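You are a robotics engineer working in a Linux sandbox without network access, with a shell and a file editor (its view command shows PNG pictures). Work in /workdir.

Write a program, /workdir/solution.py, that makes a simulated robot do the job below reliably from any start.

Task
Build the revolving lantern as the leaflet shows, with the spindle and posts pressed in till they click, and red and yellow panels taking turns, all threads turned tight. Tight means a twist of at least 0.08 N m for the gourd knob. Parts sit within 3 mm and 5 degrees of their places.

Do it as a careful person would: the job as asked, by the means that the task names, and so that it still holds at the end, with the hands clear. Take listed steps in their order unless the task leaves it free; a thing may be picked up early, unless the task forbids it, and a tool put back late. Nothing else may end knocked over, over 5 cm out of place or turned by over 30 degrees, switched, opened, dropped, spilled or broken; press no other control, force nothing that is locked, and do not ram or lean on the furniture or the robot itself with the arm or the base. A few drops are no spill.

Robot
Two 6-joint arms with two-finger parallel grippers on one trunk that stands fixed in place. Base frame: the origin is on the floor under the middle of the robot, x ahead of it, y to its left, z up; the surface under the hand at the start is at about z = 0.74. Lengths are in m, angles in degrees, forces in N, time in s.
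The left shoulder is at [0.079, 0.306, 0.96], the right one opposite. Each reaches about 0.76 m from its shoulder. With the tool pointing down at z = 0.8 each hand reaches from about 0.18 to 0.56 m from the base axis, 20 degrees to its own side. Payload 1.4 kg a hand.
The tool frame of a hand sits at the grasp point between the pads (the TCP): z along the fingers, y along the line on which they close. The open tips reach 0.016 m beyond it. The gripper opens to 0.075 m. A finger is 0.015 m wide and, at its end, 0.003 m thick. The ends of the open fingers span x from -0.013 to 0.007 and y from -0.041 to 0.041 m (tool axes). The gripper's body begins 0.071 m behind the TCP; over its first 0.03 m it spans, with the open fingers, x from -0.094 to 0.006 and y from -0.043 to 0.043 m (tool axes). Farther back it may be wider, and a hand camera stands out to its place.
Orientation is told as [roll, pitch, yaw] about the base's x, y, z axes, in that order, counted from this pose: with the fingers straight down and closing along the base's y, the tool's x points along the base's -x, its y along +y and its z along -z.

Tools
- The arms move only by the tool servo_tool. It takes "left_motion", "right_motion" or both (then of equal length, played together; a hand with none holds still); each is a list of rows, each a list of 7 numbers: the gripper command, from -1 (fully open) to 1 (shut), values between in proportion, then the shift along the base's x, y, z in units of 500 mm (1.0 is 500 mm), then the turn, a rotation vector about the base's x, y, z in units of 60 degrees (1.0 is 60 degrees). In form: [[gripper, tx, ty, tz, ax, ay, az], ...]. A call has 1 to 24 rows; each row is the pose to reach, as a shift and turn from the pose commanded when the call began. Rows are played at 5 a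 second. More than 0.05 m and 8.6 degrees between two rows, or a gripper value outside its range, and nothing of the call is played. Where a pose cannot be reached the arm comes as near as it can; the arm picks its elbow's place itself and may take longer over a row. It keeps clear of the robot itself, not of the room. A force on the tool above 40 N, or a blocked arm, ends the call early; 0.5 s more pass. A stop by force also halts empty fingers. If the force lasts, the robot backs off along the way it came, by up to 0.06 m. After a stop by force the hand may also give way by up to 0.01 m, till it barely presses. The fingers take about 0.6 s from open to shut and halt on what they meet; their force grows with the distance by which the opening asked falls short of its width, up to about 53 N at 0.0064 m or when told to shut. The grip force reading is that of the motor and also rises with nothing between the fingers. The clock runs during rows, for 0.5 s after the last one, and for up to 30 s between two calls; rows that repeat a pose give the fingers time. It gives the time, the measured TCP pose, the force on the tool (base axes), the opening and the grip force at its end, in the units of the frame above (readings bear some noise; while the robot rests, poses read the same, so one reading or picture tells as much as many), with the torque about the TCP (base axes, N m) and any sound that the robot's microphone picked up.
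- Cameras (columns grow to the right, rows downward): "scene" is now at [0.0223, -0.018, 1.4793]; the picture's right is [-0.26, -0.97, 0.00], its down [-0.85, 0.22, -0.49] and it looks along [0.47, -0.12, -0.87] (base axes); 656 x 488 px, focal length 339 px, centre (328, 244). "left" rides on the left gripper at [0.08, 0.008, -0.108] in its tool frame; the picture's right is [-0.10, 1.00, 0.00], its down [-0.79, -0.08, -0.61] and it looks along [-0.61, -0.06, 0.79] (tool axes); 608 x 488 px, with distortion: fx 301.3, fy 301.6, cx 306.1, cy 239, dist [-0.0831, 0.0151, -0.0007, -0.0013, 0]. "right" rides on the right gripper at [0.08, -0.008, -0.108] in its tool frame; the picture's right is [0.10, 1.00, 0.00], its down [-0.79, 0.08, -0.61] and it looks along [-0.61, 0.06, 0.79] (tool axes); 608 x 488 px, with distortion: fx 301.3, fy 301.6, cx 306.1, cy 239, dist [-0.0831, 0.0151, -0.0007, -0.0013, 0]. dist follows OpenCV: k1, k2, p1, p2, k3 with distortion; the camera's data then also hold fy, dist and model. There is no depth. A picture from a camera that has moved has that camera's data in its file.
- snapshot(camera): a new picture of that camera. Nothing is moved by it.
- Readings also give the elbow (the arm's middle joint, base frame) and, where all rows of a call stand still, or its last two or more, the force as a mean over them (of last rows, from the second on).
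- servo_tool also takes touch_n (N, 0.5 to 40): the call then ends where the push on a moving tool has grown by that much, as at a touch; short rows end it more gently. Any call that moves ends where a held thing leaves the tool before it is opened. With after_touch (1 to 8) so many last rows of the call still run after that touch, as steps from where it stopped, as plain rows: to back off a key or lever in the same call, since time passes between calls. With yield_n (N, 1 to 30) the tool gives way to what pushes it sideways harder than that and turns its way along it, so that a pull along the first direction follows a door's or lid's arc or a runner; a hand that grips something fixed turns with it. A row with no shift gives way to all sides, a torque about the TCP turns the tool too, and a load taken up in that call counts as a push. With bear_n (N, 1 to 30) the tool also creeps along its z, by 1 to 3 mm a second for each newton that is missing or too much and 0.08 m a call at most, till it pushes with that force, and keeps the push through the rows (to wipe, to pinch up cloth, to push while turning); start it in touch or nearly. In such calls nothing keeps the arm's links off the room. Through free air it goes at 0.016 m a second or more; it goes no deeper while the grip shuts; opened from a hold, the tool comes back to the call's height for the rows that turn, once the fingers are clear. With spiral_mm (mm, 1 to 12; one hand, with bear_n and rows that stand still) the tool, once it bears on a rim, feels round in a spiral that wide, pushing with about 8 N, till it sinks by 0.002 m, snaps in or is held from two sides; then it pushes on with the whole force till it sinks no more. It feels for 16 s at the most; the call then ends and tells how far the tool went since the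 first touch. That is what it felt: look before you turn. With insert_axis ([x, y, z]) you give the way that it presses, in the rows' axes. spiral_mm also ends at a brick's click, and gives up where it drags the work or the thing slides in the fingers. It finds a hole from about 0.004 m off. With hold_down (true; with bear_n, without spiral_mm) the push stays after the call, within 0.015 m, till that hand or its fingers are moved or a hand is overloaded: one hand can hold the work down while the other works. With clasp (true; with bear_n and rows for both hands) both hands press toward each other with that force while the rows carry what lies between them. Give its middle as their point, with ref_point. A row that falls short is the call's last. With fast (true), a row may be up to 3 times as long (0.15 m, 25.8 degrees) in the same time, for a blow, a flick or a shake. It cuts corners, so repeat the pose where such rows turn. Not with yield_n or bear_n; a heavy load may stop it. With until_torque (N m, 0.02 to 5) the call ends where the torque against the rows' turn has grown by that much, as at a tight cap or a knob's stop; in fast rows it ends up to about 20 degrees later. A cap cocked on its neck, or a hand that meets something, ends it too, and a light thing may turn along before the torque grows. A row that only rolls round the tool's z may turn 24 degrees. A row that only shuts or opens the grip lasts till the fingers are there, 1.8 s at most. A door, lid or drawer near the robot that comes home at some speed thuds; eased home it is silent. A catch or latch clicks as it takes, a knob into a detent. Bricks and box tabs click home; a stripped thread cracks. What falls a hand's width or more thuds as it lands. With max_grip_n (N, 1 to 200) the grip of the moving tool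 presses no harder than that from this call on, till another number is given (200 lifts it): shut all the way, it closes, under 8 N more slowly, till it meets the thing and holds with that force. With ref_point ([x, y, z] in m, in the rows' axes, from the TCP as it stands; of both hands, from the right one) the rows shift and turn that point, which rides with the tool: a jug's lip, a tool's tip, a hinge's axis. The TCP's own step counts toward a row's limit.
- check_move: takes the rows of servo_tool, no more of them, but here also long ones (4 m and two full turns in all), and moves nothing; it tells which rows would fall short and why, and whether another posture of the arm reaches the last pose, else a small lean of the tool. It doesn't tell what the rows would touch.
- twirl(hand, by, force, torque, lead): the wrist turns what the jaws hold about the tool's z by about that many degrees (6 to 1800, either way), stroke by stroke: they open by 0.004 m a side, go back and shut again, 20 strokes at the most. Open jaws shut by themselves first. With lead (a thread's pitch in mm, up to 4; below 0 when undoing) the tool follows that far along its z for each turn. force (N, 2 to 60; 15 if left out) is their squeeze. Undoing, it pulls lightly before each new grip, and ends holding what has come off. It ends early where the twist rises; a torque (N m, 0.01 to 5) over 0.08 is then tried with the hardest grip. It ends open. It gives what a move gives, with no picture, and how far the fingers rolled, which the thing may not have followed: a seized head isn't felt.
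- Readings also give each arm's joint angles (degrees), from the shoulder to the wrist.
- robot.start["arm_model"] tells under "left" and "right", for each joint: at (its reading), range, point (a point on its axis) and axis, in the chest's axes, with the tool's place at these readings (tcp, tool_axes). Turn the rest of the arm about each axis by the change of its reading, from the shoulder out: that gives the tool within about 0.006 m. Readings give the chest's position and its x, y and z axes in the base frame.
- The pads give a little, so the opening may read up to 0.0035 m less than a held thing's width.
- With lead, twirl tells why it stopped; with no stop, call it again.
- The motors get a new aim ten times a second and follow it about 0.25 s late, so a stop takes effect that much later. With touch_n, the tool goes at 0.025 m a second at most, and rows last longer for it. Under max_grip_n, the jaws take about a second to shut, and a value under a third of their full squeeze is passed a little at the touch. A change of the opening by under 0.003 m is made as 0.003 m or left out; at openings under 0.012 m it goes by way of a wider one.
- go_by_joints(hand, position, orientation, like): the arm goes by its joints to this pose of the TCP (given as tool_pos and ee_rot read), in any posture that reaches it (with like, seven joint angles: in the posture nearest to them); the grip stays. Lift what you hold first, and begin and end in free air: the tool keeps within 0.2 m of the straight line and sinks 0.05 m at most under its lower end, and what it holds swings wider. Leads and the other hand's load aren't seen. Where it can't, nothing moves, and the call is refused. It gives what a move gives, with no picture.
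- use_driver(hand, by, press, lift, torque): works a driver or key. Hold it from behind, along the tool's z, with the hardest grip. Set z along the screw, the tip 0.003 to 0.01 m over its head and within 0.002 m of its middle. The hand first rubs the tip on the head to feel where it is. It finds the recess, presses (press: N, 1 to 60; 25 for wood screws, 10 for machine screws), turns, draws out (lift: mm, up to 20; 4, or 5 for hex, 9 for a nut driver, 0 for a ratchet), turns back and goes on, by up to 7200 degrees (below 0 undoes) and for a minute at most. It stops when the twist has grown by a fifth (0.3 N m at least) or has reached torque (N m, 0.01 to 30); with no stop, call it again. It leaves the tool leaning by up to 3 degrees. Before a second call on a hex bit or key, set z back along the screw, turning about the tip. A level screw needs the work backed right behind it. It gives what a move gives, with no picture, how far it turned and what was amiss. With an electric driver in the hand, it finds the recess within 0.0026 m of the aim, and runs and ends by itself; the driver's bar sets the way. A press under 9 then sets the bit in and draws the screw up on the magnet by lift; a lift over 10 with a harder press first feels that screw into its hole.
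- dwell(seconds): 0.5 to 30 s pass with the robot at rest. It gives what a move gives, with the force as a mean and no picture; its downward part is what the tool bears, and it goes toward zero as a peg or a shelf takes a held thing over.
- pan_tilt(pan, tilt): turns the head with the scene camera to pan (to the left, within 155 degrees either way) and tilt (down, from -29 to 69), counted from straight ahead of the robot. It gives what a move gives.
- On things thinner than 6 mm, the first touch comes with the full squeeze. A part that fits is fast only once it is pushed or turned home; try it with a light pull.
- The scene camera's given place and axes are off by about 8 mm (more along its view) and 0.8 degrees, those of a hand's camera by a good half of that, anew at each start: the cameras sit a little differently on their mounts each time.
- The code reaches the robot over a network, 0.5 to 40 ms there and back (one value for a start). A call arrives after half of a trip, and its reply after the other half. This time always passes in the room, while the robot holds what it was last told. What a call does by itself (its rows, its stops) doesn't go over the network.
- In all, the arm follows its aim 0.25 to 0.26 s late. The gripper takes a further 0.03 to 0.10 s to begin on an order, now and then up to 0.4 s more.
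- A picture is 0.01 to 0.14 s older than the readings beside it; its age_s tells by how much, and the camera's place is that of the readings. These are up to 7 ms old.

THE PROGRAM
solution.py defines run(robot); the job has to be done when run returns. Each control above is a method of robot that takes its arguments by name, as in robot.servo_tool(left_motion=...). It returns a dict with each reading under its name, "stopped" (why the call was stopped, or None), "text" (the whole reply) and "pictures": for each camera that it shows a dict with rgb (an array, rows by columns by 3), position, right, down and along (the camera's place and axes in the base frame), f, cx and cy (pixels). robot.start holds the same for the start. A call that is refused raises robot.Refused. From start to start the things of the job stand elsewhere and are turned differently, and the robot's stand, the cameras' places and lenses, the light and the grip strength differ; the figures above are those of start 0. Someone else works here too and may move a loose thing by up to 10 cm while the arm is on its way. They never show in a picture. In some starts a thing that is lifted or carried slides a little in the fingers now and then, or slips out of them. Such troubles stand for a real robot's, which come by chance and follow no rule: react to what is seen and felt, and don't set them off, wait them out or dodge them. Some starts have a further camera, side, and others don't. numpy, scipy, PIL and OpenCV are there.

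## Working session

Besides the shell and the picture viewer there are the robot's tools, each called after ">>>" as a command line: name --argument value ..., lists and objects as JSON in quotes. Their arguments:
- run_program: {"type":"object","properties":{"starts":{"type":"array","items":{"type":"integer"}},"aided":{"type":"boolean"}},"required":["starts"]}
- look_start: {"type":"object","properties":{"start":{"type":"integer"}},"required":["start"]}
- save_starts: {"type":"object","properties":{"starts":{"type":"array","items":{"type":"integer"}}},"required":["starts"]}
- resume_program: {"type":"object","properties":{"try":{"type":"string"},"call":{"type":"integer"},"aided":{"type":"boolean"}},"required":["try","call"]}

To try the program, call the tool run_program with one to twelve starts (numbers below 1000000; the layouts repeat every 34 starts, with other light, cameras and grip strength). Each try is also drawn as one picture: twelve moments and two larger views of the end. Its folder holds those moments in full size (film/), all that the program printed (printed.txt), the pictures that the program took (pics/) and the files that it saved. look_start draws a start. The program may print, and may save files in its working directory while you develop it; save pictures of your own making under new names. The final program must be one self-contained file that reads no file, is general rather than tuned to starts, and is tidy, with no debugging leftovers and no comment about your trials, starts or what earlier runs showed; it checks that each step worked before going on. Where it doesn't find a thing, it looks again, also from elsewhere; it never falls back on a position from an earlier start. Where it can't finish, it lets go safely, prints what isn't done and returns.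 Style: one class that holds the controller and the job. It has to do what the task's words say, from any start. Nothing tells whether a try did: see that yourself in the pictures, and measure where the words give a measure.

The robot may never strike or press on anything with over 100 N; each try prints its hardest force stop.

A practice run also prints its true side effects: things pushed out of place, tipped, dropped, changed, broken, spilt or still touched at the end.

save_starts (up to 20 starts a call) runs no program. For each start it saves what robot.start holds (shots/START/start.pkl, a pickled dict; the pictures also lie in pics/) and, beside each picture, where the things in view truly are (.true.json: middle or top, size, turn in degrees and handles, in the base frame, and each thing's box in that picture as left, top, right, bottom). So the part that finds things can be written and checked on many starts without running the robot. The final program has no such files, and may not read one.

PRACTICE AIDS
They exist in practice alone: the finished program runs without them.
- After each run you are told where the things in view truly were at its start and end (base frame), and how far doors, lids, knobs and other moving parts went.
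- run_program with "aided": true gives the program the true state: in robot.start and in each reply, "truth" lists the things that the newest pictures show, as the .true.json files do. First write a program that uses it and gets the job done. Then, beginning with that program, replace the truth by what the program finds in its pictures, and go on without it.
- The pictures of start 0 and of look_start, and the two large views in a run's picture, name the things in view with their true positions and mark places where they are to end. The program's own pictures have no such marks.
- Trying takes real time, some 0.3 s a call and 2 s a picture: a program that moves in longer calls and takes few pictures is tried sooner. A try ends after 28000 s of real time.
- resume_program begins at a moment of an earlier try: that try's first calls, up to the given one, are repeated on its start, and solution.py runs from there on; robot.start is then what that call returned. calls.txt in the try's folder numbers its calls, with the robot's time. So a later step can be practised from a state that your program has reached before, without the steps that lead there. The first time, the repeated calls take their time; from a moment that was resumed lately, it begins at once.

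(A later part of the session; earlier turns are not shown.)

```bash
cd /workdir; sed -n 1,480p src/f_job.py
```

```text
# ---------------------------------------------------------------- the job

ALL_ROUND = np.arange(0, 360, 15)
ON_SIDE = turn(y=90)
LANTERN_SITE = np.array([0.316, -0.048, TABLE])
KNOB_HOME = 34.2 * MM
KNOB_THREAD = 1.0 * MM
KNOB_TWIST = 0.16


def upright(yaws):
    return turn(z=np.asarray(yaws))


def lying(middle, height):
    """Resting poses of a thing on its side, from the heights (mm) of its middle and of its axis."""
    return upright(ALL_ROUND) @ shift(-middle * MM, 0, height * MM) @ ON_SIDE


# For each kind of thing: the region (x0, x1, y0, y1) and the resting poses it is looked for in.
WHOLE_TABLE = (0.15, 0.8, -0.8, 0.5)
SEARCH = {
    "base": ((0.2, 0.65, -0.4, 0.35), upright(range(-30, 30, 10))),
    "post rack": ((0.35, 0.65, -0.1, 0.6), upright([0])),
    "panel rack": ((0.35, 0.65, -0.65, 0.05), upright([0])),
    "crown": ((0.15, 0.7, -0.3, 0.6), upright(range(0, 60, 8))),
    "rotor": (WHOLE_TABLE, np.r_[upright([0]), lying(25, 52)[::2]]),
    "leaflet": ((0.45, 0.85, -0.45, 0.45), upright(range(-32, 33, 4))),
    "ring": (WHOLE_TABLE, upright(range(0, 120, 20))),
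    "knob": (WHOLE_TABLE, np.r_[lying(16, 14), upright([0])]),
    "spindle": (WHOLE_TABLE, lying(55, 5.9)),
    "post": (WHOLE_TABLE, lying(78, 9.1) @ turn(z=30)),
    "panel": (WHOLE_TABLE, lying(62, 1.5) @ turn(z=90)),
}


def grasps(height, yaws, pitches, width, opening, approach, lift=30, back=0, at=(0, 0), rest=np.eye(4),
           ranked=True, presses=False):
    """Ways to take a part, coming down on it; if ranked, the first pitch is best. Lengths are in mm.

    The yaws and pitches are those of the hand while the part is turned as rest has it.
    """
    yaw, pitch = grid(yaws, pitches)
    inset = shift((-pitch / 6).clip(0, 4) * MM, 0, -np.resize(back, len(pitch)) * MM)
    poses = shift(*np.r_[at, height] * MM) @ inverse(rest) @ tool_pose((0, 0, 0), yaw, pitch) @ inset
    return Record(poses=poses, costs=ranked * abs(pitch - pitches[0]) / 10, width=width * MM,
                  opening=opening * MM, approach=approach * MM, lift=lift * MM, presses=presses)


GRASPS = {
    "base": grasps(36.5, ALL_ROUND, (0, -10, -20), 22, 50, 35, 10),
    "spindle": grasps(113, (-30, -15, 0, 15, 30), (-22, -15, -30, -38), 4.3, 21, 42, presses=True),
    "ring": grasps(19, ALL_ROUND, (18, 22), 56, 75, 45),
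    "rotor": grasps(70, ALL_ROUND, (-5, -15, -25, -35, 5), 16.4, 50, 36),
    "post": grasps(128, CORNERS, (-20, -10, -27, -34), 18, 30, 55, presses=True),
    "panel": grasps(113, (0, 180), (-25, -18, -12, -32, -40, -46, -52), 3, 22, 40, 35,
                    back=(0, 0, 0, 0, -5, -9, -12)),
    "crown": grasps(28, ALL_ROUND, (-10, 0, -20, -30), 29.2, 56, 45),
    "knob": grasps(23, ALL_ROUND, (-14,), 28, 50, 34),
}
SLANTS = (-52, -55, 47, 50, 54)
LEANS = (0, -15, 15, -25, 30, -31, -36, -41)

# Ways to take a part that lies on its side so that the same hold can set it upright.
RIGHTING = {
    "spindle": grasps(78, (0, 180), SLANTS, 11.8, 30, 40, back=17, ranked=False, presses=True),
    "rotor": grasps(68, (0, 180), SLANTS, 16.4, 44, 40, ranked=False),
    "post": grasps(118, (-30, 150), SLANTS, 19.4, 40, 40, back=13, ranked=False, presses=True),
    "knob": grasps(15, (0, 180), (-52, -54, 47, 49), 28, 48, 40, back=8, ranked=False),
}

# Ways to take a part that is badly placed, only to set it down again at a better spot.
FETCHING = {
    "spindle": [grasps(52, (0, 180), LEANS, 11.8, 30, 40, back=14, rest=ON_SIDE, ranked=False)],
    "ring": [grasps(20, ALL_ROUND, (0, -15, -25, -35), 56, 75, 45)]
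    + [grasps(25, range(0, 360, 8), (-20, 0, -30, -38, -44), 10, 24, 40, back=9, at=candle)
       for candle in polygon(CANDLE_RADIUS, 3)],
    "post": [grasps(78, (0, 180), LEANS, 19.4, 40, 40, back=11, rest=ON_SIDE @ turn(z=30), ranked=False)],
    "knob": [grasps(15, (0, 180), LEANS, 28, 44, 40, back=11, rest=ON_SIDE, ranked=False),
             grasps(21.8, (90, -90), LEANS, 43.6, 58, 40, back=11, rest=ON_SIDE, ranked=False)],
}


def fitting(height, clear, entry, yaws=ALL_ROUND, radius=0.0, clicks=False):
    """How a part goes on: its seats, and the heights (mm) over them where it is free and where it enters."""
    return Record(seats=shift(radius, 0, height * MM) @ upright(yaws), clear=clear * MM,
                  entry=entry * MM, clicks=clicks)


FITTINGS = {
    "spindle": fitting(18.3, 14.7, 14.7, clicks=True),
    "ring": fitting(18, 126, 15),
    "rotor": fitting(77.7, 66, 18),
    "post": fitting(18.5, 13.2, 13.2, CORNERS + 30, SOCKET_RADIUS, clicks=True),
    "panel": fitting(31.8, 134, 128, (90, -90), APOTHEM * MM),
    "crown": fitting(159.7, 15, 15, CORNERS),
    "knob": fitting(39.7, 4, 4),
}
RACK_FITTING = fitting(0, 19, 19)
IN_SEAT = doubt_of(2.0, 2.0)


def strain(joints):
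    """A cost that grows toward the joints' limits, and is infinite close to them."""
    margin = joint_margin(joints)
    return np.where(margin > 3, ((18 - margin).clip(0) / 10) ** 2 + (joints[..., 5] / 100) ** 2, np.inf)


def crowding(room):
    """A cost that grows as the room round the hand shrinks, and is infinite when none is left."""
    return np.where(room > 0.0015, ((0.016 - room).clip(0) / 0.008) ** 2, np.inf)


def push_costs(hand, joints):
    """A cost for each firm push that the robot would refuse to give at these joint angles."""
    costs = 0
    for force, cost in ((24, 30), (30, 5), (36, 2)):
        pushed = pushing(hand, joints, force)
        costs += cost * ((joint_margin(pushed) < 3) | (trunk_room(hand, pushed, 0.02) < 0.004))
    return costs


def screened(hulls, eyes, targets):
    """Whether a hull lies in the line of sight from each eye to its target."""
    return gaps_to(hulls, np.linspace(eyes, targets, 16, axis=-2)[..., :-2, :], 0, 0.003).min(-1) < 0.002


def parked(hand):
    return tool_pose((0.2, 0.53 * SIDE[hand], 1.0), 45 * SIDE[hand], -10)


def raised(pose, height):
    return shift(z=height) @ pose


def apart(pose, other):
    return np.linalg.norm(pose[..., :3, 3] - other[..., :3, 3], axis=-1)


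def tally(things):
    """How many edge points of these things the last fit has found, and how many were in view."""
    return np.sum([(thing.count, thing.total) for thing in things], axis=0)


def agrees(things):
    """Whether the last fit has found these things, but for one at most that may have been moved."""
    whole = tally(things)
    rests = [whole - tally([thing for thing in things if rides_on(thing, root)])
             for root in things if root.parent is None and root.seen < 0.25]
    return whole[0] > 0.4 * whole[1] or any(count > 0.55 * total > 40 for count, total in rests)


def offset_from(seat, thing):
    return (placed(thing) - placed(seat))[:3, 3]


def holding_at(arm, seat, height=0.0):
    """Where the arm's tool stands when its load is this high over a seat."""
    return raised(placed(seat), height) @ inverse(arm.grip.pose @ arm.load.pose)


def lose(thing, seats):
    """Gives up a thing's place; it may yet be found in one of these seats, if it was right over it."""
    thing.haunts = [seat for seat in seats
                    if seat.parent is not None and np.hypot(*offset_from(seat, thing)[:2]) < 0.01]
    hang(thing, None)
    thing.known = False


def turning_poses(arm, knob):
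    """The longest clockwise turn that the hand can make on the knob in a place; 2 degrees apart."""
    poses = shift(*placed(knob)[:3, 3]) @ upright(np.arange(300, -300, -2.0)) @ GRASPS["knob"].poses[0]
    able = joint_margin(joints_for(arm, poses)) > 6
    if not able.any():
        raise RuntimeError(f"the {arm.name} hand can't turn the knob")
    runs = np.split(np.arange(len(poses)), np.flatnonzero(np.diff(able)) + 1)
    return poses[max(runs, key=lambda run: able[run].sum())]


class LanternBuilder:
    """Controls the two arms and does the job. A step that goes wrong raises RuntimeError."""

    def __init__(self, robot):
        self.robot = robot
        self.arms = {hand: make_arm(hand, robot.start) for hand in SIDE}
        self.kit = make_kit()
        self.base = self.kit["base"]
        self.generator = np.random.default_rng(0)
        self.redness = {f"panel {k + 1}": 0.0 for k in range(6)}
        self.fitting, self.pressed_in = None, set()
        self.note(robot.start)

    # ------------------------------------------------------------ moving

    def note(self, reply):
        """Takes over the readings of a reply."""
        self.reply = reply
        if any(word in str(reply.get("heard")) for word in ("snap", "click")):
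            self.pressed_in.add(self.fitting)
        for hand, arm in self.arms.items():
            arm.width = reply[hand + "_gripper_width"]
            arm.tool.solids = finger_solids(arm.width)
            set_reading(arm, read_pose(reply, hand))
        return reply

    def can_play(self, arm, commands):
        return "fall short" not in self.robot.check_move(**as_rows(arm, commands))["text"]

    def servo(self, arm, commands, **options):
        """Plays these commanded poses as rows; returns whether all of them were played."""
        for first in range(0, len(commands), 24):
            part = commands[first:first + 24]
            reply = self.note(self.robot.servo_tool(**as_rows(arm, part), **options))
            stopped = reply["stopped"] or any("out of reach" in key for key in reply)
            arm.command, arm.sag = (arm.read, np.zeros((2, 3))) if stopped else (part[-1], arm.sag)
            self.check_load(arm)
            if stopped:
                return False
        return True

    def check_load(self, arm):
        thing = arm.load
        if thing is not None and arm.width < 0.3 * arm.plan.ways.width:
            arm.load = None
            lose(thing, arm.plan.seats)
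            raise RuntimeError(f"the {thing.name} has slipped out of the fingers")

    def move(self, arm, *poses, pace=1.0, rest=0, touching=False, **options):
        """Moves the tool in straight lines through true poses, then rests for some rows.

        Unless something may be touching, what the arm stays behind is taken as its sag.
        """
        commands = [arm.command]
        for pose in poses:
            commands += in_steps(np.array([commands[-1], stepped(reading_for(arm, pose), arm.sag)]), pace)
        done = self.servo(arm, commands[1:] + commands[-1:] * rest, **options)
        if not touching:
            arm.sag += 0.8 * (step_between(arm.read, arm.command) - arm.sag)
        return done

    def free_route(self, arm, pose, opening):
        """Joint angles by which the arm gets to a pose, clear of everything known; or None."""
        goal, other, width = joints_for(arm, pose), self.other(arm), max(arm.width, opening)
        hulls = arm_hulls(other, other.joints)
        if joint_margin(goal) < 0 or gaps_to(hulls, *arm_balls(arm, goal, width, arm.load)).min() <= 0:
            return None
        return find_route(arm, goal, hulls + self.hulls(arm.tool), width)

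    def try_travel(self, arm, pose, opening=0.0):
        """Takes the tool to a pose, opening empty fingers on the way; False if no way is free."""
        route = self.free_route(arm, pose, opening)
        if route is None:
            return False
        if opening and arm.load is None:
            arm.opening = opening
        commands = [arm.command]
        for start, end in zip(route, route[1:]):
            reads = links(arm.name, np.linspace(start, end, 24)[1:])[-1]
            commands += in_steps(np.array(commands[-1:] + [stepped(read, arm.sag) for read in reads]))
        if not self.servo(arm, commands[1:] + commands[-1:]):
            raise RuntimeError(f"the {arm.name} hand was stopped on its way")
        arm.sag += 0.5 * (step_between(arm.read, arm.command) - arm.sag)
        return True

    def travel(self, arm, pose, opening=0.0):
        """Takes the tool to a pose; if the arms are in each other's way, they are parked first."""
        for aside in ([], [self.other(arm)], [arm, self.other(arm)]):
            cleared = all(self.try_travel(each, parked(each.name)) for each in aside)
            if cleared and self.try_travel(arm, pose, opening):
                return
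        raise RuntimeError(f"the {arm.name} hand finds no free way")

    def settle(self, arm, pose, point=(0, 0, 0), tolerance=0.0005, tries=4):
        """Corrects the tool till a point that rides with it stands over its place."""
        for _ in range(tries):
            miss = carry(pose, point) - carry(arm.tool.pose, point)
            if np.hypot(*miss[:2]) < tolerance and abs(miss[2]) < 0.002:
                break
            self.move(arm, pose)

    def set_jaws(self, arm, opening, **options):
        arm.opening = opening
        self.servo(arm, [arm.command], **options)

    def park(self, arm):
        if apart(arm.tool.pose, parked(arm.name)) > 0.05:
            self.travel(arm, parked(arm.name))

    def other(self, arm):
        return self.arms["left" if arm.name == "right" else "right"]

    def empty_hands(self, y):
        """The arms that hold nothing, the one nearer to this side first."""
        arms = [arm for arm in self.arms.values() if arm.load is None]
        return sorted(arms, key=lambda arm: -SIDE[arm.name] * y)

    def things(self):
        """The things whose places are known."""
        return [thing for thing in self.kit.values() if is_known(thing)]

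    def family(self, root):
        return [root] + [thing for thing in self.kit.values()
                         if thing is not root and rides_on(thing, root)]

    def hulls(self, but=None):
        return hulls_of(thing for thing in self.things() if not rides_on(thing, but))

    # ------------------------------------------------------------ seeing

    def hand_view(self, arm):
        picture = self.robot.snapshot(camera=arm.name)["pictures"][arm.name]
        return make_view(picture, arm.eye, [each.tool for each in self.arms.values()] + self.things())

    def scene_view(self):
        picture = self.robot.snapshot(camera="scene")["pictures"]["scene"]
        eye = frame(camera_pose(picture), doubt=doubt_of([6, 6, 10], 0.6))
        view = make_view(picture, eye, self.things())
        fit([(view, view.bodies)], [eye], search=True)
        return view

    def look(self, arm, *loose, watched=False):
        """Takes a picture with the hand's camera and corrects the arm, its load and the things.

        When watched, the other hand's picture of the same moment is fitted along with it.
        """
        arms = [arm, self.other(arm)] if watched else [arm]
        views = [self.hand_view(each) for each in arms]
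        if not self.explain(arms, views, loose):
            for each in arms:
                each.tool.doubt = each.tool.doubt + play_of(each)
            self.explain(arms, views, loose)
        return views[0]

    def explain(self, arms, views, loose):
        """Fits the arms and the things to their views; keeps the fit, and says so, if it agrees with them."""
        arm = arms[0]
        around = [thing for thing in self.things() if thing.kind not in ("trunk", "leaflet")
                  and not any(rides_on(thing, each.grip) for each in self.arms.values())]
        movable = [thing for thing in around if thing.parent is None or any(thing is it for it in loose)]
        free = [each.tool for each in arms] + movable
        priors = [item.pose.copy() for item in free]
        rough_fit(views[0], around, [arm.tool] + movable)
        for watcher, view in zip(arms[1:], views[1:]):
            rough_fit(view, around, [watcher.tool])
        held, gripped, slid = [], [], []
        if arm.load is not None:
            held, gripped, slid = [arm.load], [arm.grip], [self.find_load(arm, views)]
        covariance = fit([(view, around + held) for view in views], free + gripped, priors + slid)
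        if agrees(around):
            for k, each in enumerate(arms):
                learn_faults(each, covariance[6 * k:6 * k + 6, 6 * k:6 * k + 6])
        else:
            for item, prior in zip(free + gripped, priors + slid):
                item.pose = prior
        return agrees(around)

    def find_load(self, arm, views):
        """Fits the load in the fingers, also as if it had slid; returns where it is expected there."""
        grip, sights = arm.grip, [(view, [arm.load]) for view in views[::-1]]
        before, doubt, fits = grip.pose, grip.doubt, []
        for merit, grip.doubt in ((1.12, doubt), (1.0, SLID_IN_GRIP)):
            grip.pose = before
            fit(sights, [grip], search=True, reaches=(4, 2.5, 2))
            fits.append((merit * (arm.load.count + 20) * arm.load.seen, grip.pose))
        slid = fits[1][0] > fits[0][0]
        grip.pose, grip.doubt = fits[int(slid)][1], doubt
        return grip.pose if slid else before

    def confirm(self, arm, thing, watched=False):
        """Looks, and makes sure that a thing, and all loose things in plain view, are where they were."""
        place = frame(thing.pose, thing.parent)
        view = self.look(arm, thing, watched=watched)
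        missing = thing.count < 0.25 * thing.total - 5
        for root in self.things():
            if root.parent is None and root.kind in GRASPS:
                (count, total), needed, pose = tally(self.family(root)), rides_on(thing, root), root.pose
                if count <= 0.5 * total if needed else count < 0.25 * total > 25:
                    moved = self.find(view, root, pose) and apart(pose, root.pose) > 0.004
                    if moved and (needed or root.seen > 0.5) or needed and not root.known:
                        raise RuntimeError(f"the {root.name} is not where it was")
                    root.pose, root.known = pose, True
        if missing and thing.parent is not None:
            lose(thing, [place])
            raise RuntimeError(f"the {thing.name} is not seen in its place")

    def viewpoint(self, arm, targets, hulls, distances, worker=None):
        """A free tool pose from which the hand's camera sees these points.

        If the other hand is to work there at a pose, the view goes past it, best from the side.
        """
        uniform, count, screens = self.generator.uniform, 3000, self.hulls()
        poses = tool_pose((0, 0, 0), uniform(-180, 180, count), uniform(-45, 10, count))
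        sights = np.c_[uniform(-0.55, -0.2, count), uniform(-0.35, 0.35, count), np.ones(count)]
        sights = np.einsum("nij,nj->ni", poses[:, :3, :3], sights)
        sights /= np.linalg.norm(sights, axis=1, keepdims=True)
        distance = uniform(*distances, count)
        eyes = targets.mean(0) - distance[:, None] * sights
        poses[:, :3, 3] = eyes - poses[:, :3, :3] @ arm.eye.pose[:3, 3]
        joints = solve(arm.name, poses)
        costs = strain(joints) + 10 * distance + joint_distance(arm.joints, joints)
        costs[(outreach(joints) < 0.1) | (poses[:, 0, 3] < 0.13)] = np.inf
        if worker is not None:
            costs += 4 * (sights @ turn(z=heading(worker))[:3, 0]) ** 2 + 4 * sights[:, 2] ** 2
            screens += hulls_of([Record(parent=None, pose=worker, hulls=[HAND_HULL])])
        for best in np.argsort(costs)[:1200].reshape(2, -1):
            joints = joints_for(arm, poses[best])
            seen = carry(inverse(poses[best] @ arm.eye.pose), targets)
            unseen = (abs(seen[..., 1]) > 0.68 * seen[..., 2]) | screened(screens, eyes[best, None], targets)
            totals = (costs[best] + strain(joints) + 8 * unseen.mean(1)
                      + crowding(clearance(arm, joints, hulls, FULL_OPENING) - 0.024))
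            if np.isfinite(totals.min()):
                return poses[best[totals.argmin()]]
        return None

    def inspect(self, targets, *loose, arm=None):
        """Looks at these points from a distance; returns the view, or None if no hand can."""
        for arm in [arm] if arm else self.empty_hands(targets[:, 1].mean()):
            self.park(self.other(arm))
            spot = self.viewpoint(arm, targets, self.hulls(), (0.26, 0.45))
            if spot is not None and self.try_travel(arm, spot, FULL_OPENING):
                return self.look(arm, *loose)
        return None

    def watch(self, arm, poses, target):
        """Brings the other hand, if it can, to see from the side what this one does at the last pose."""
        watcher, hulls = self.other(arm), self.hulls()
        for pose in [arm.tool.pose, *poses]:
            for rise in (0, 0.08):
                hulls += arm_hulls(arm, joints_for(arm, raised(pose, rise)))
        for _ in range(3):
            spot = self.viewpoint(watcher, target[None], hulls, (0.24, 0.5), poses[-1])
            if spot is not None and self.try_travel(watcher, spot, FULL_OPENING):
                return True
        self.park(watcher)
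        return False

    def find(self, view, thing, near=None):
        """Looks for a thing in this view, all over the table or near a pose; returns whether it is found."""
        (region, rests), bodies = SEARCH[thing.kind], self.family(thing)
        before = thing.pose
        if thing is self.base:
            rests = turn(z=heading(before)) @ rests
        if thing.kind == "panel rack" and not any(self.redness.values()):
            view = red_as_yellow(view)
        if near is not None:
            region = np.repeat(near[:2, 3], 2) + (-0.13, 0.13, -0.13, 0.13)
        guesses = locate(view, bodies, region, rests, 0.008 if thing.kind == "leaflet" else 0.004)
        others = [body for body in view.bodies if not rides_on(body, thing)]
        view.bodies[:], fits = others + bodies, []
        for score, pose in guesses[:6]:
            if score >= 0.7 * guesses[0][0]:
                thing.pose = pose
                thing.doubt = on_table(thing, 5, 5)
                fit([(view, bodies)], [thing], search=True, reaches=(4, 3, 2))
                fits.append((thing.seen * thing.count * np.sqrt(score), thing.seen, score, thing.pose))
        _, thing.seen, score, thing.pose = max(fits, key=lambda entry: entry[0])
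        thing.doubt = on_table(thing)
        thing.known = score > 0.2 and (thing.seen > 0.3 or thing.kind == "leaflet")
        if not thing.known:
            thing.pose, view.bodies[:] = before, others
        return thing.known

    def sort_panels(self, view):
        """Adds what a view shows of the panels' colours; the three reddest count as red."""
        for name in self.redness:
            self.redness[name] += redness(view, self.kit[name])
        for rank, name in enumerate(sorted(self.redness, key=self.redness.get)):
            self.kit[name].solids[1].colour = "yellow" if rank < 3 else "red"

    def calibrate(self, arm):
        """Finds where the hand's camera truly sits, from how it sees the fingers before two backgrounds."""
        self.park(arm)
        views = [make_view(reply["pictures"][arm.name], arm.eye, [arm.tool])
                 for reply in (self.robot.start, self.robot.snapshot(camera=arm.name))]
        sights, fits = [(fingers_only(view), [arm.tool]) for view in views], []
        for depth in (-16, -8, 0, 8, 16):
            arm.eye.pose = arm.mount @ shift(z=depth * MM)
            fit(sights, [arm.eye], search=True)
```

```bash
cd /workdir; sed -n 481,1004p src/f_job.py | head -c 29500
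```

```text
            fit(sights, [arm.eye], [arm.mount])
            fits.append((arm.tool.seen, arm.eye.pose))
        seen, arm.eye.pose = max(fits, key=lambda entry: entry[0])
        if seen < 0.4:
            raise RuntimeError(f"the {arm.name} camera does not make out its fingers")

    def survey(self):
        """Finds the things on the table from the head, and ties each arm's readings to them."""
        for arm in self.arms.values():
            self.calibrate(arm)
        view = self.scene_view()
        for name in ("base", "post rack", "panel rack", "crown", "rotor", "leaflet", "ring", "knob"):
            self.find(view, self.kit[name])
        self.sort_panels(view)
        bodies = [thing for thing in self.things() if thing.kind != "trunk"]
        roots = [thing for thing in bodies if thing.parent is None]
        for thing in roots:
            thing.doubt = 25 * thing.doubt
        fit([(view, bodies)], [view.eye] + roots, reaches=(3, 2, 2))
        for thing in roots:
            thing.doubt = thing.doubt / 25
        for name in ("base", "post rack", "panel rack"):
            self.seek(self.kit[name])
        for arm in self.arms.values():
            view = self.inspect(self.base.pose[None, :3, 3], arm=arm)
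            if view is not None:
                self.sort_panels(view)

    def seek(self, thing):
        """Makes sure that a thing's place is known: from the head, else from the hands."""
        thing = lineage(thing)[-1]
        if is_known(thing):
            return
        for seat in thing.haunts:
            thing.parent, thing.pose, thing.doubt = seat.parent, seat.pose, IN_SEAT
            middle = carry(placed(thing), thing.skin.mean(0))
            if self.inspect(middle[None], thing) is not None and thing.seen > 0.4:
                return
            lose(thing, [])
        for arm in self.arms.values():
            self.park(arm)
        view = self.scene_view()
        if not self.find(view, thing):
            self.scan(thing, view)

    def scan(self, thing, overview):
        """Searches the table patch by patch, first where the thing was and where the head can't see."""
        cells = np.column_stack(grid(np.arange(0.2, 0.7, 0.02), np.arange(-0.7, 0.5, 0.02), TABLE + 0.01))
        x, y, _ = carry(inverse(self.kit["leaflet"].pose), cells).T
        cells = cells[((x < -0.02) | (abs(y) > 0.21) | (not is_known(self.kit["leaflet"])))
                      & (gaps_to(self.hulls(), cells, 0) > 0.015)]
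        odds = np.where(in_sight(overview, cells), 0.03, 1) * np.where(cells[:, 1] < 0, 1, 0.2)
        odds += 3 * (np.linalg.norm(cells - thing.pose[:3, 3], axis=1) < 0.08)
        close = np.linalg.norm(cells - cells[:, None], axis=2) < 0.065
        for _ in range(14):
            patch = close[(close @ odds).argmax()]
            targets = cells[patch & (odds > 0.3 * odds[patch].max())]
            view = self.inspect(targets)
            odds[patch] *= 0.5
            if view is not None:
                if self.find(view, thing, shift(*targets.mean(0))):
                    return
                odds[in_sight(view, cells) & (abs(cells - targets.mean(0)) < 0.12).all(1)] *= 0.2
        raise RuntimeError(f"the {thing.name} is nowhere to be seen")

    # ------------------------------------------------------------ planning

    def reach_costs(self, arm, poses, holds, ways, height, hulls, pressed=False):
        """What it costs the arm to come down from a height, for each pose of a thing and each hold."""
        tools = (poses[:, None] @ holds).reshape(-1, 4, 4)
        able = np.flatnonzero(joint_margin(solve(arm.name, tools)) > -3)
        costs = np.full(len(tools), np.inf)
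        if len(able):
            joints = np.array([joints_for(arm, raised(tools[able], rise)) for rise in (0, height / 3, height)])
            strains = strain(joints).max(0)
            able, joints = able[np.isfinite(strains)], joints[:, np.isfinite(strains)]
            costs[able] = strains[np.isfinite(strains)]
        if len(able):
            room = np.min([clearance(arm, row, hulls, ways.opening) for row in joints], 0)
            eyes = (tools[able] @ arm.eye.pose)[:, :3, 3]
            costs[able] += crowding(room) + screened(hulls, eyes, poses[able // len(holds), :3, 3] + 0.02 * UP)
            costs[able] += push_costs(arm.name, joints[0]) if pressed else 0
        return costs.reshape(len(poses), -1)

    def lift_for(self, thing, pose, ways):
        """How high a thing has to be lifted from this pose to come free."""
        in_lantern = thing is not self.base and np.hypot(*(pose - placed(self.base))[:2, 3]) < 0.1
        return FITTINGS[thing.kind].clear + 0.012 if in_lantern else ways.lift

    def plans(self, thing, starts, goals, hover, ways, goal_costs=0.0):
        """For each start, the best hand, grasp and goal for taking a thing to one of the goals."""
        hulls, best = self.hulls(thing), [Record(cost=np.inf)] * len(starts)
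        rise, hover = np.maximum([self.lift_for(thing, starts[0], ways), hover], ways.approach)
        for arm in self.empty_hands(0):
            picks = ways.costs + self.reach_costs(arm, starts, ways.poses, ways, rise, hulls)
            usable = np.flatnonzero(np.isfinite(picks).any(0))
            if not len(usable):
                continue
            places = self.reach_costs(arm, goals, ways.poses[usable], ways, hover, hulls, ways.presses).T
            places += goal_costs
            for start, totals in enumerate(picks[:, usable] + places.min(1)):
                k = totals.argmin()
                if totals[k] < best[start].cost:
                    best[start] = Record(cost=totals[k], arm=arm, ways=ways, grasp=ways.poses[usable[k]],
                                         goal=places[k].argmin())
        return best

    def plan(self, thing, goals, hover, ways, goal_costs=0.0):
        return self.plans(thing, placed(thing)[None], goals, hover, ways, goal_costs)[0]

    def free_spots(self, thing, rests):
        """Resting poses for a small thing at a few roomy spots in the easy reach of the nearer hand."""
        side = 1 if placed(thing)[1, 3] > 0.05 else -1
        x, y = grid(np.arange(0.24, 0.42, 0.02), np.arange(0.12, 0.46, 0.02) if side > 0
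                    else np.arange(-0.66, -0.2, 0.02))
        room = gaps_to(self.hulls(thing), np.c_[x, y, 0 * x + 0.78], 0, 0.12)
        merits = (np.minimum(room, np.hypot(x - LANTERN_SITE[0], y - LANTERN_SITE[1]) - 0.13)
                  - 0.3 * abs(np.hypot(x - 0.06, y - 0.3 * side) - 0.3))
        spots = []
        for _ in range(3):
            k = merits.argmax()
            spots.append(shift(x[k], y[k], TABLE) @ rests)
            merits[np.hypot(x - x[k], y - y[k]) < 0.05] = -np.inf
        return np.concatenate(spots)

    def prepare(self, thing, goals, hover, goal_costs=0.0):
        """Plans a thing's way to one of the goals; one that lies badly is first fetched nearer."""
        ways = (GRASPS if lean(placed(thing)) < 45 else RIGHTING).get(thing.kind)
        if ways is None:
            raise RuntimeError(f"the fingers can't take the {thing.name} as it lies")
        plan = self.plan(thing, goals, hover, ways, goal_costs)
        if plan.cost > 9 and thing.parent is None and thing.kind in FETCHING:
            x, y, _ = carry(thing.pose, thing.skin.mean(0))
            spots = self.free_spots(thing, upright(ALL_ROUND[::2]) @ shift(-x, -y, -TABLE) @ thing.pose)
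            onward = np.array([each.cost for each in self.plans(thing, spots, goals, hover, ways, goal_costs)])
            detour = min((self.plan(thing, spots, 0.03, others, onward) for others in FETCHING[thing.kind]),
                         key=lambda each: each.cost)
            if np.isfinite(detour.cost) and onward[detour.goal] < plan.cost - 2:
                self.relocate(thing, detour, spots[detour.goal])
                plan = self.plan(thing, goals, hover, ways, goal_costs)
        if not np.isfinite(plan.cost):
            raise RuntimeError(f"no hand can bring the {thing.name} to its place")
        return plan

    # ------------------------------------------------------------ taking and placing

    def take(self, thing, plan):
        """Takes hold of a thing and lifts it clear of what it stood in."""
        arm, ways = plan.arm, plan.ways
        self.travel(arm, raised(placed(thing) @ plan.grasp, ways.approach), ways.opening)
        self.confirm(arm, thing)
        goal = placed(thing) @ plan.grasp
        self.settle(arm, raised(goal, ways.approach - 0.006), tolerance=0.0015, tries=2)
        self.move(arm, raised(goal, 0.003), pace=0.5)
        self.confirm(arm, thing)
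        self.settle(arm, placed(thing) @ plan.grasp, tolerance=0.001, tries=3)
        self.set_jaws(arm, 0.0)
        if not 0.3 * ways.width < arm.width < ways.width + 0.004:
            self.withdraw(arm, ways.opening, ways.approach)
            raise RuntimeError(f"the fingers have missed the {thing.name}")
        lift = self.lift_for(thing, placed(thing), ways)
        plan.seats = [frame(thing.pose, thing.parent)]
        arm.grip.pose, arm.load, arm.plan = np.eye(4), thing, plan
        arm.grip.doubt = ROUND_IN_GRIP if thing.kind == "knob" else IN_GRIP
        hang(thing, arm.grip)
        offset = to_twist(thing.pose @ plan.grasp) * (1, 0, 1, 0, 1, 0)
        thing.pose = from_twist(offset) @ inverse(plan.grasp)
        self.move(arm, raised(arm.tool.pose, lift), pace=0.4, rest=1)

    def withdraw(self, arm, opening, rise):
        self.set_jaws(arm, opening)
        self.move(arm, raised(arm.tool.pose, rise), pace=0.7)

    def let_go(self, arm, seat, rise=0.0):
        """Leaves the load in a seat, and looks whether it stays there."""
        thing, ways = arm.load, arm.plan.ways
        thing.parent, thing.pose, thing.known, arm.load = seat.parent, seat.pose, True, None
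        thing.doubt = on_table(thing) if seat.parent is None else IN_SEAT
        self.withdraw(arm, ways.opening, max(ways.approach, rise))
        self.confirm(arm, thing, watched=seat.parent is not None)

    def set_down(self, arm, pose, rest=None):
        """Lowers the load at a pose till the table bears it; from there it may tip into a resting pose."""
        spot = frame(pose)
        self.travel(arm, holding_at(arm, spot, arm.plan.ways.lift))
        self.move(arm, holding_at(arm, spot, 0.002), pace=0.3, rest=1, touching=True)
        for depth in np.arange(0.002, 0.03, 0.004):
            before = self.height(arm, spot)
            self.move(arm, holding_at(arm, spot, -depth), touching=True)
            if self.height(arm, spot) > before - 0.0015:
                break
        self.move(arm, holding_at(arm, spot, self.height(arm, spot)), touching=True)
        self.let_go(arm, frame(shift(*offset_from(spot, arm.load)[:2]) @ (pose if rest is None else rest)))

    def relocate(self, thing, plan, pose, rest=None):
        self.park(self.other(plan.arm))
        self.take(thing, plan)
        self.set_down(plan.arm, pose, rest)

    def put_back(self, arm):
        """Returns the load to where it was taken from."""
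        seat = arm.plan.seats[0]
        if seat.parent is None:
            self.set_down(arm, seat.pose)
        else:
            way = FITTINGS[arm.load.kind] if seat.parent is self.base else RACK_FITTING
            self.enter(arm, seat, way)
            self.lower(arm, seat)
            self.let_go(arm, seat)

    def free_hands(self):
        for arm in self.arms.values():
            if arm.load is not None:
                self.put_back(arm)

    def hand_over(self, thing, poses, angles):
        """Leaves a part in a free place of the lantern, if the other hand does better from there."""
        way, ways, base = FITTINGS[thing.kind], GRASPS[thing.kind], self.base
        goals, hover = base.pose @ poses, way.clear + 0.018
        direct = self.plan(thing, goals, hover, ways).cost
        stops = np.concatenate([turn(z=angle) @ way.seats for angle in angles])
        for part in self.family(base)[1:]:
            stops = stops[apart(stops, part.pose) > 0.015]
        if direct > 12:
            onward = np.array([each.cost for each in self.plans(thing, base.pose @ stops, goals, hover, ways)])
            plan = self.plan(thing, base.pose @ stops, hover, ways, onward)
            if plan.cost < direct - 3:
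                seat = frame(stops[plan.goal], base)
                self.take(thing, plan)
                self.enter(plan.arm, seat, way)
                if not way.clicks:
                    self.lower(plan.arm, seat)
                self.let_go(plan.arm, seat)

    def fetch(self, thing, parent, poses, hover):
        """Takes a part, unless it is in hand; returns the arm and the seat that it reaches best."""
        goals = placed(parent) @ poses
        for arm in self.arms.values():
            if arm.load is thing:
                hold, ways = inverse(arm.grip.pose @ thing.pose)[None], arm.plan.ways
                costs = self.reach_costs(arm, goals, hold, ways, hover, self.hulls(thing), ways.presses)
                if np.isfinite(costs.min()):
                    return arm, frame(poses[costs.argmin()], parent)
            if arm.load is not None:
                self.put_back(arm)
        plan = self.prepare(thing, goals, hover)
        self.take(thing, plan)
        return plan.arm, frame(poses[plan.goal], parent)

    def enter(self, arm, seat, way, poses=()):
        """Brings the load over its seat, with the other hand watching, and finds the way in."""
        thing = arm.load
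        arm.plan.seats[1:] = [seat]
        poses = [*poses, holding_at(arm, seat, way.clear), holding_at(arm, seat)]
        mouth = raised(placed(seat), way.entry)[:3, 3]
        watching = self.watch(arm, poses, mouth)
        self.travel(arm, holding_at(arm, seat, way.clear + 0.018))
        if not watching:
            self.watch(arm, poses, mouth)
        self.confirm(arm, lineage(seat)[-1], watched=True)
        if way.clear > way.entry + 0.002:
            self.settle(arm, holding_at(arm, seat, way.clear + 0.008), tolerance=0.0015, tries=2)
        for aside in ((0, 0), (0, 0), (1.2, 0), (-0.6, 1), (-0.6, -1)):
            aim = frame(shift(*np.multiply(aside, MM)) @ seat.pose, seat.parent)
            self.move(arm, holding_at(arm, aim, way.entry + 0.008), pace=0.5)
            self.look(arm, seat.parent, watched=True)
            self.settle(arm, holding_at(arm, aim, way.entry + 0.004), (arm.grip.pose @ thing.pose)[:3, 3])
            for depth in (0.009, 0.013):
                self.move(arm, holding_at(arm, aim, max(way.entry - depth, -0.003)), pace=0.08, touching=True)
                if self.height(arm, seat) < max(way.entry - 0.0045, 0.0018):
                    return
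        raise RuntimeError(f"the {thing.name} does not go in")

    def height(self, arm, seat):
        return offset_from(seat, arm.load)[2]

    def lower(self, arm, seat):
        """Lowers the load, which has entered, till it rests in its seat."""
        self.move(arm, holding_at(arm, seat, -0.004), pace=0.35, rest=1, touching=True)
        if abs(self.height(arm, seat)) > 0.0022:
            self.look(arm, watched=True)
            self.move(arm, holding_at(arm, seat, -0.008), pace=0.2, rest=1, touching=True)
            if self.height(arm, seat) > 0.003:
                raise RuntimeError(f"the {arm.load.name} does not go home")
            self.move(arm, holding_at(arm, seat, -0.001), touching=True)

    def press(self, arm, seat):
        """Pushes the load, which has entered, harder and harder till it clicks in.

        Each push eases off within its call, so that a click can't fall between two calls.
        """
        name = arm.load.name
        self.move(arm, holding_at(arm, seat, -0.004), pace=0.35, rest=1, touching=True)
        aim = reading_for(arm, holding_at(arm, seat))
        for force in range(14, 44, 4):
            aim[2, 3] = arm.read[2, 3]
            joints = np.array([pushing(arm.name, solve(arm.name, aim), push) for push in (force, force - 8)])
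            hard, eased = (stepped(pose, arm.sag) for pose in links(arm.name, joints)[-1])
            rows = in_steps(np.array([arm.command, hard]), 0.4) + [hard] * 2 + in_steps(np.array([hard, eased]))
            if name in self.pressed_in or not (self.can_play(arm, rows) and self.servo(arm, rows)):
                break
        self.move(arm, holding_at(arm, seat, self.height(arm, seat).clip(0)), pace=0.6, touching=True)
        if name not in self.pressed_in and not self.is_fast(arm, seat):
            raise RuntimeError(f"the {name} does not click in")
        self.pressed_in.add(name)

    def is_fast(self, arm, seat):
        """Tries with a light pull whether the load is locked in its seat."""
        before = self.height(arm, seat)
        self.move(arm, holding_at(arm, seat, before + 0.016), pace=0.3, rest=1, touching=True)
        fast = self.height(arm, seat) < before + 0.0055
        if fast:
            self.move(arm, holding_at(arm, seat, before), pace=0.5, touching=True)
        return fast

    # ------------------------------------------------------------ the leaflet's steps

    def place_base(self):
        """Sets the base down where the hands reach all of its sides well."""
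        base = self.base
        if base.parent is not None:
            self.free_hands()
        x, y = np.c_[base.pose[:2, 3], grid(np.arange(0.3, 0.46, 0.01), np.arange(-0.2, 0.11, 0.01))]
        skews = wrap(np.arctan2(y + 0.3, x - 0.06) / DEG - heading(base.pose), 60)
        sites = shift(x, y, TABLE) @ turn(z=heading(base.pose) + skews)
        costs = ((apart(sites, shift(*LANTERN_SITE)) / 0.022) ** 2
                 + crowding(gaps_to(self.hulls(base), sites[:, :3, 3] + 0.02 * UP, 0.118)))
        if costs[0] + (skews[0] / 3) ** 2 > costs.min() + 1.5:
            self.free_hands()
            best = np.argsort(costs)[:6]
            plan = self.prepare(base, sites[best], 0.01, costs[best])
            self.relocate(base, plan, sites[best[plan.goal]])

    def mount(self, name, angle=0):
        """Puts a part on the lantern, at an angle round its axis."""
        thing, self.fitting = self.kit[name], name
        way = FITTINGS[thing.kind]
        poses, middle = turn(z=angle) @ way.seats, shift(z=thing.skin[:, 2].mean())

        def sits():
            return thing.parent is self.base and (
                name in self.pressed_in if way.clicks else apart(poses[0] @ middle, thing.pose @ middle) < 0.003)

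        self.seek(self.base)
        self.seek(thing)
        if name == "spindle" and thing.parent is not self.base:
            self.place_base()
        if thing.kind in ("post", "panel") and thing.parent is self.kit[thing.kind + " rack"]:
            self.hand_over(thing, poses, angle + CORNERS)
        if not sits():
            arm, seat = self.fetch(thing, self.base, poses, way.clear + 0.018)
            self.enter(arm, seat, way)
            (self.press if way.clicks else self.lower)(arm, seat)
            self.let_go(arm, seat, way.clear + 0.01 if name == "ring" else 0)
            if not sits():
                lose(thing, [seat])
                raise RuntimeError(f"the {name} does not seem to sit right")
        thing.pose = poses[abs(wrap(heading(poses) - heading(thing.pose))).argmin()]

    def study_panels(self):
        """Takes a closer look at the colours of the panels, and at how each leans in the rack."""
        panels = [self.kit[name] for name in self.redness]
        view = self.inspect(np.array([carry(placed(panel), 0.1 * UP) for panel in panels]), *panels)
        if view is not None:
            self.sort_panels(view)

    def deal_panels(self):
        """The panels, each with the side of the lantern that suits it best: red ones first, hard ones early."""
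        names, way = sorted(self.redness, key=self.redness.get, reverse=True), FITTINGS["panel"]
        costs = np.array([[self.plan(self.kit[name], self.base.pose @ turn(z=angle) @ way.seats,
                                     way.clear + 0.018, GRASPS["panel"]).cost for angle in CORNERS + 30]
                          for name in names]).clip(max=100)
        deals = [red + yellow for first in (0, 1) for red in permutations(range(first, 6, 2))
                 for yellow in permutations(range(1 - first, 6, 2))]
        best = min(deals, key=lambda sides: (costs[range(6), sides] ** 2).sum())
        order = sorted(range(6), key=lambda k: (k // 3, -costs[k, best[k]]))
        return [(names[k], CORNERS[best[k]] + 30) for k in order]

    def stand_knob(self):
        """Sets the knob up on the table, so that it can be taken from above."""
        knob = self.kit["knob"]
        self.free_hands()
        self.seek(knob)
        if knob.parent is not None:
            return
        view = self.inspect(knob.pose[None, :3, 3])
        if view is not None and not self.find(view, knob, knob.pose):
            raise RuntimeError("the knob is not where it was")
        if lean(knob.pose) > 45:
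            tilt, yaw = grid((-10, 10), ALL_ROUND)
            goals = self.free_spots(knob, shift(z=0.002) @ upright(yaw) @ turn(y=tilt))
            plan = self.prepare(knob, goals, 0.03)
            self.relocate(knob, plan, goals[plan.goal], shift(*goals[plan.goal][:2, 3], TABLE))
            if lean(knob.pose) > 45:
                raise RuntimeError("the knob has fallen over")

    def clear_site(self):
        """Takes the knob away from where the lantern will stand in the way of the hands."""
        knob = self.kit["knob"]
        if is_known(knob) and np.linalg.norm(placed(knob)[:3, 3] - LANTERN_SITE) < 0.25:
            self.stand_knob()

    def start_knob(self):
        """Sets the knob on the crown's stud; it is left in the fingers, ready to be turned."""
        knob, crown, way = self.kit["knob"], self.kit["crown"], FITTINGS["knob"]
        if not any(arm.load is knob for arm in self.arms.values()):
            self.stand_knob()
        if knob.parent is not crown:
            arm, seat = self.fetch(knob, crown, way.seats, way.clear + 0.018)
            poses = turning_poses(arm, seat)
            seat.pose = seat.pose @ turn(z=heading(poses[0]) - heading(holding_at(arm, seat)))
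            self.enter(arm, seat, way, poses[::-25])
            knob.parent, knob.pose, arm.load = crown, seat.pose, None

    def screw_knob(self):
        """Turns the knob on, stroke by stroke with a light grip, till it is tight on the crown."""
        knob, crown = self.kit["knob"], self.kit["crown"]
        self.seek(self.base)
        if knob.parent is not crown:
            self.start_knob()
        arm = min(self.arms.values(), key=lambda arm: apart(arm.tool.pose, placed(knob)))
        drags = []
        for count in range(1, 25):
            poses = turning_poses(arm, knob)
            if apart(poses[0], arm.tool.pose) > 0.01:
                self.travel(arm, raised(poses[0], 0.034), 0.046)
                self.confirm(arm, self.base, watched=True)
                self.move(arm, poses[0], pace=0.4)
                continue
            self.set_jaws(arm, 0.0, max_grip_n=10)
            free = self.move(arm, *raised(poses[::-8][::-1], -0.002), pace=2.2, touching=True,
                             fast=True, until_torque=0.12)
            if free:
                drags.append(self.reply[arm.name + "_moment"][2])
            tight = not free and self.tighten(arm, np.median(drags + [0.05]))
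            self.set_jaws(arm, 0.046)
            reached = np.linalg.norm(poses - arm.tool.pose, axis=(1, 2)).argmin()
            knob.pose = raised(knob.pose, -KNOB_THREAD * reached / 180)
            if tight:
                self.move(arm, raised(arm.tool.pose, 0.03), pace=0.6)
            else:
                self.move(arm, *poses[:reached + 1:12][::-1], pace=3.15, rest=1, fast=True)
            if tight or count % 3 == 1:
                knob.doubt = doubt_of([0.3, 0.3, 2.0], 0.1)
                self.confirm(arm, knob, watched=True)
                knob.pose = shift(z=knob.pose[2, 3])
            if tight:
                if knob.pose[2, 3] > KNOB_HOME + 0.0025:
                    raise RuntimeError("the knob binds above its seat")
                return
        raise RuntimeError("the knob does not come tight")

    def tighten(self, arm, drag):
        """Twists the knob on with a firm grip; returns whether it takes the twist beyond the drag."""
        self.set_jaws(arm, 0.0, max_grip_n=40)
        start, twists = raised(arm.command, -0.004), [0.0]
        for angle in range(1, 20):
            if not self.servo(arm, [stepped(start, (0 * UP, -angle * UP))]):
                break
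            twists.append(self.reply[arm.name + "_moment"][2] - drag)
            if np.mean(twists[-2:]) > KNOB_TWIST:
                arm.command = raised(arm.command, 0.004)
                return True
        return False

    # ------------------------------------------------------------ the whole job

    def back_off(self):
        """Lifts the hands, with what they hold, straight out of whatever they are near."""
        for arm in self.arms.values():
            if arm.load is None and arm.opening == 0:
                self.set_jaws(arm, max(arm.width + 0.018, 0.02))
            for _ in range(5):
                if clearance(arm, arm.joints, self.hulls(arm.tool), arm.width, arm.load) > 0.012:
                    break
                self.move(arm, raised(arm.tool.pose, 0.035), pace=0.5)

    def attempt(self, step, *arguments, tries=6):
        """Does a step, starting it afresh when something goes wrong; returns whether it is done."""
        for count in range(tries):
            try:
                if count:
                    self.back_off()
                step(*arguments)
                return True
            except (RuntimeError, self.robot.Refused) as trouble:
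                print(f"Trouble: {trouble}.")
        return False

    def clear_hands(self):
        """Puts back what is still held and takes the hands away from the work."""
        for arm in self.arms.values():
            if arm.load is not None and not self.attempt(self.put_back, arm, tries=2) and arm.load is not None:
                self.attempt(self.lay_down, arm, tries=2)
        for arm in self.arms.values():
            self.attempt(self.park, arm, tries=3)

    def lay_down(self, arm):
        """Leaves the load on a free spot of the table."""
        self.set_down(arm, self.free_spots(arm.load, upright([heading(placed(arm.load))]))[0])

    def steps(self):
        """The job in the leaflet's order: what each step is to achieve, and how it is done."""
        yield "the parts are found", self.survey
        self.attempt(self.clear_site, tries=2)
        for name in ("spindle", "ring", "rotor"):
            yield f"the {name} is fitted", self.mount, name
        for k, angle in enumerate(sorted(CORNERS, key=lambda angle: (self.base.pose @ turn(z=angle))[1, 0])):
            yield f"post {k + 1} is pressed in", self.mount, f"post {k + 1}", angle
        self.attempt(self.study_panels, tries=2)
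        for name, angle in self.deal_panels():
            yield f"all {self.kit[name].solids[1].colour} panels are fitted", self.mount, name, angle
        yield "the crown is fitted", self.mount, "crown"
        yield "the knob is screwed tight", self.screw_knob

    def build(self):
        for aim, *step in self.steps():
            if not self.attempt(*step):
                self.attempt(self.back_off, tries=2)
                self.clear_hands()
                print(f"Not done: the job has stopped before {aim}; the later steps are left, too.")
                return
        self.clear_hands()
        print("The lantern is built.")
```

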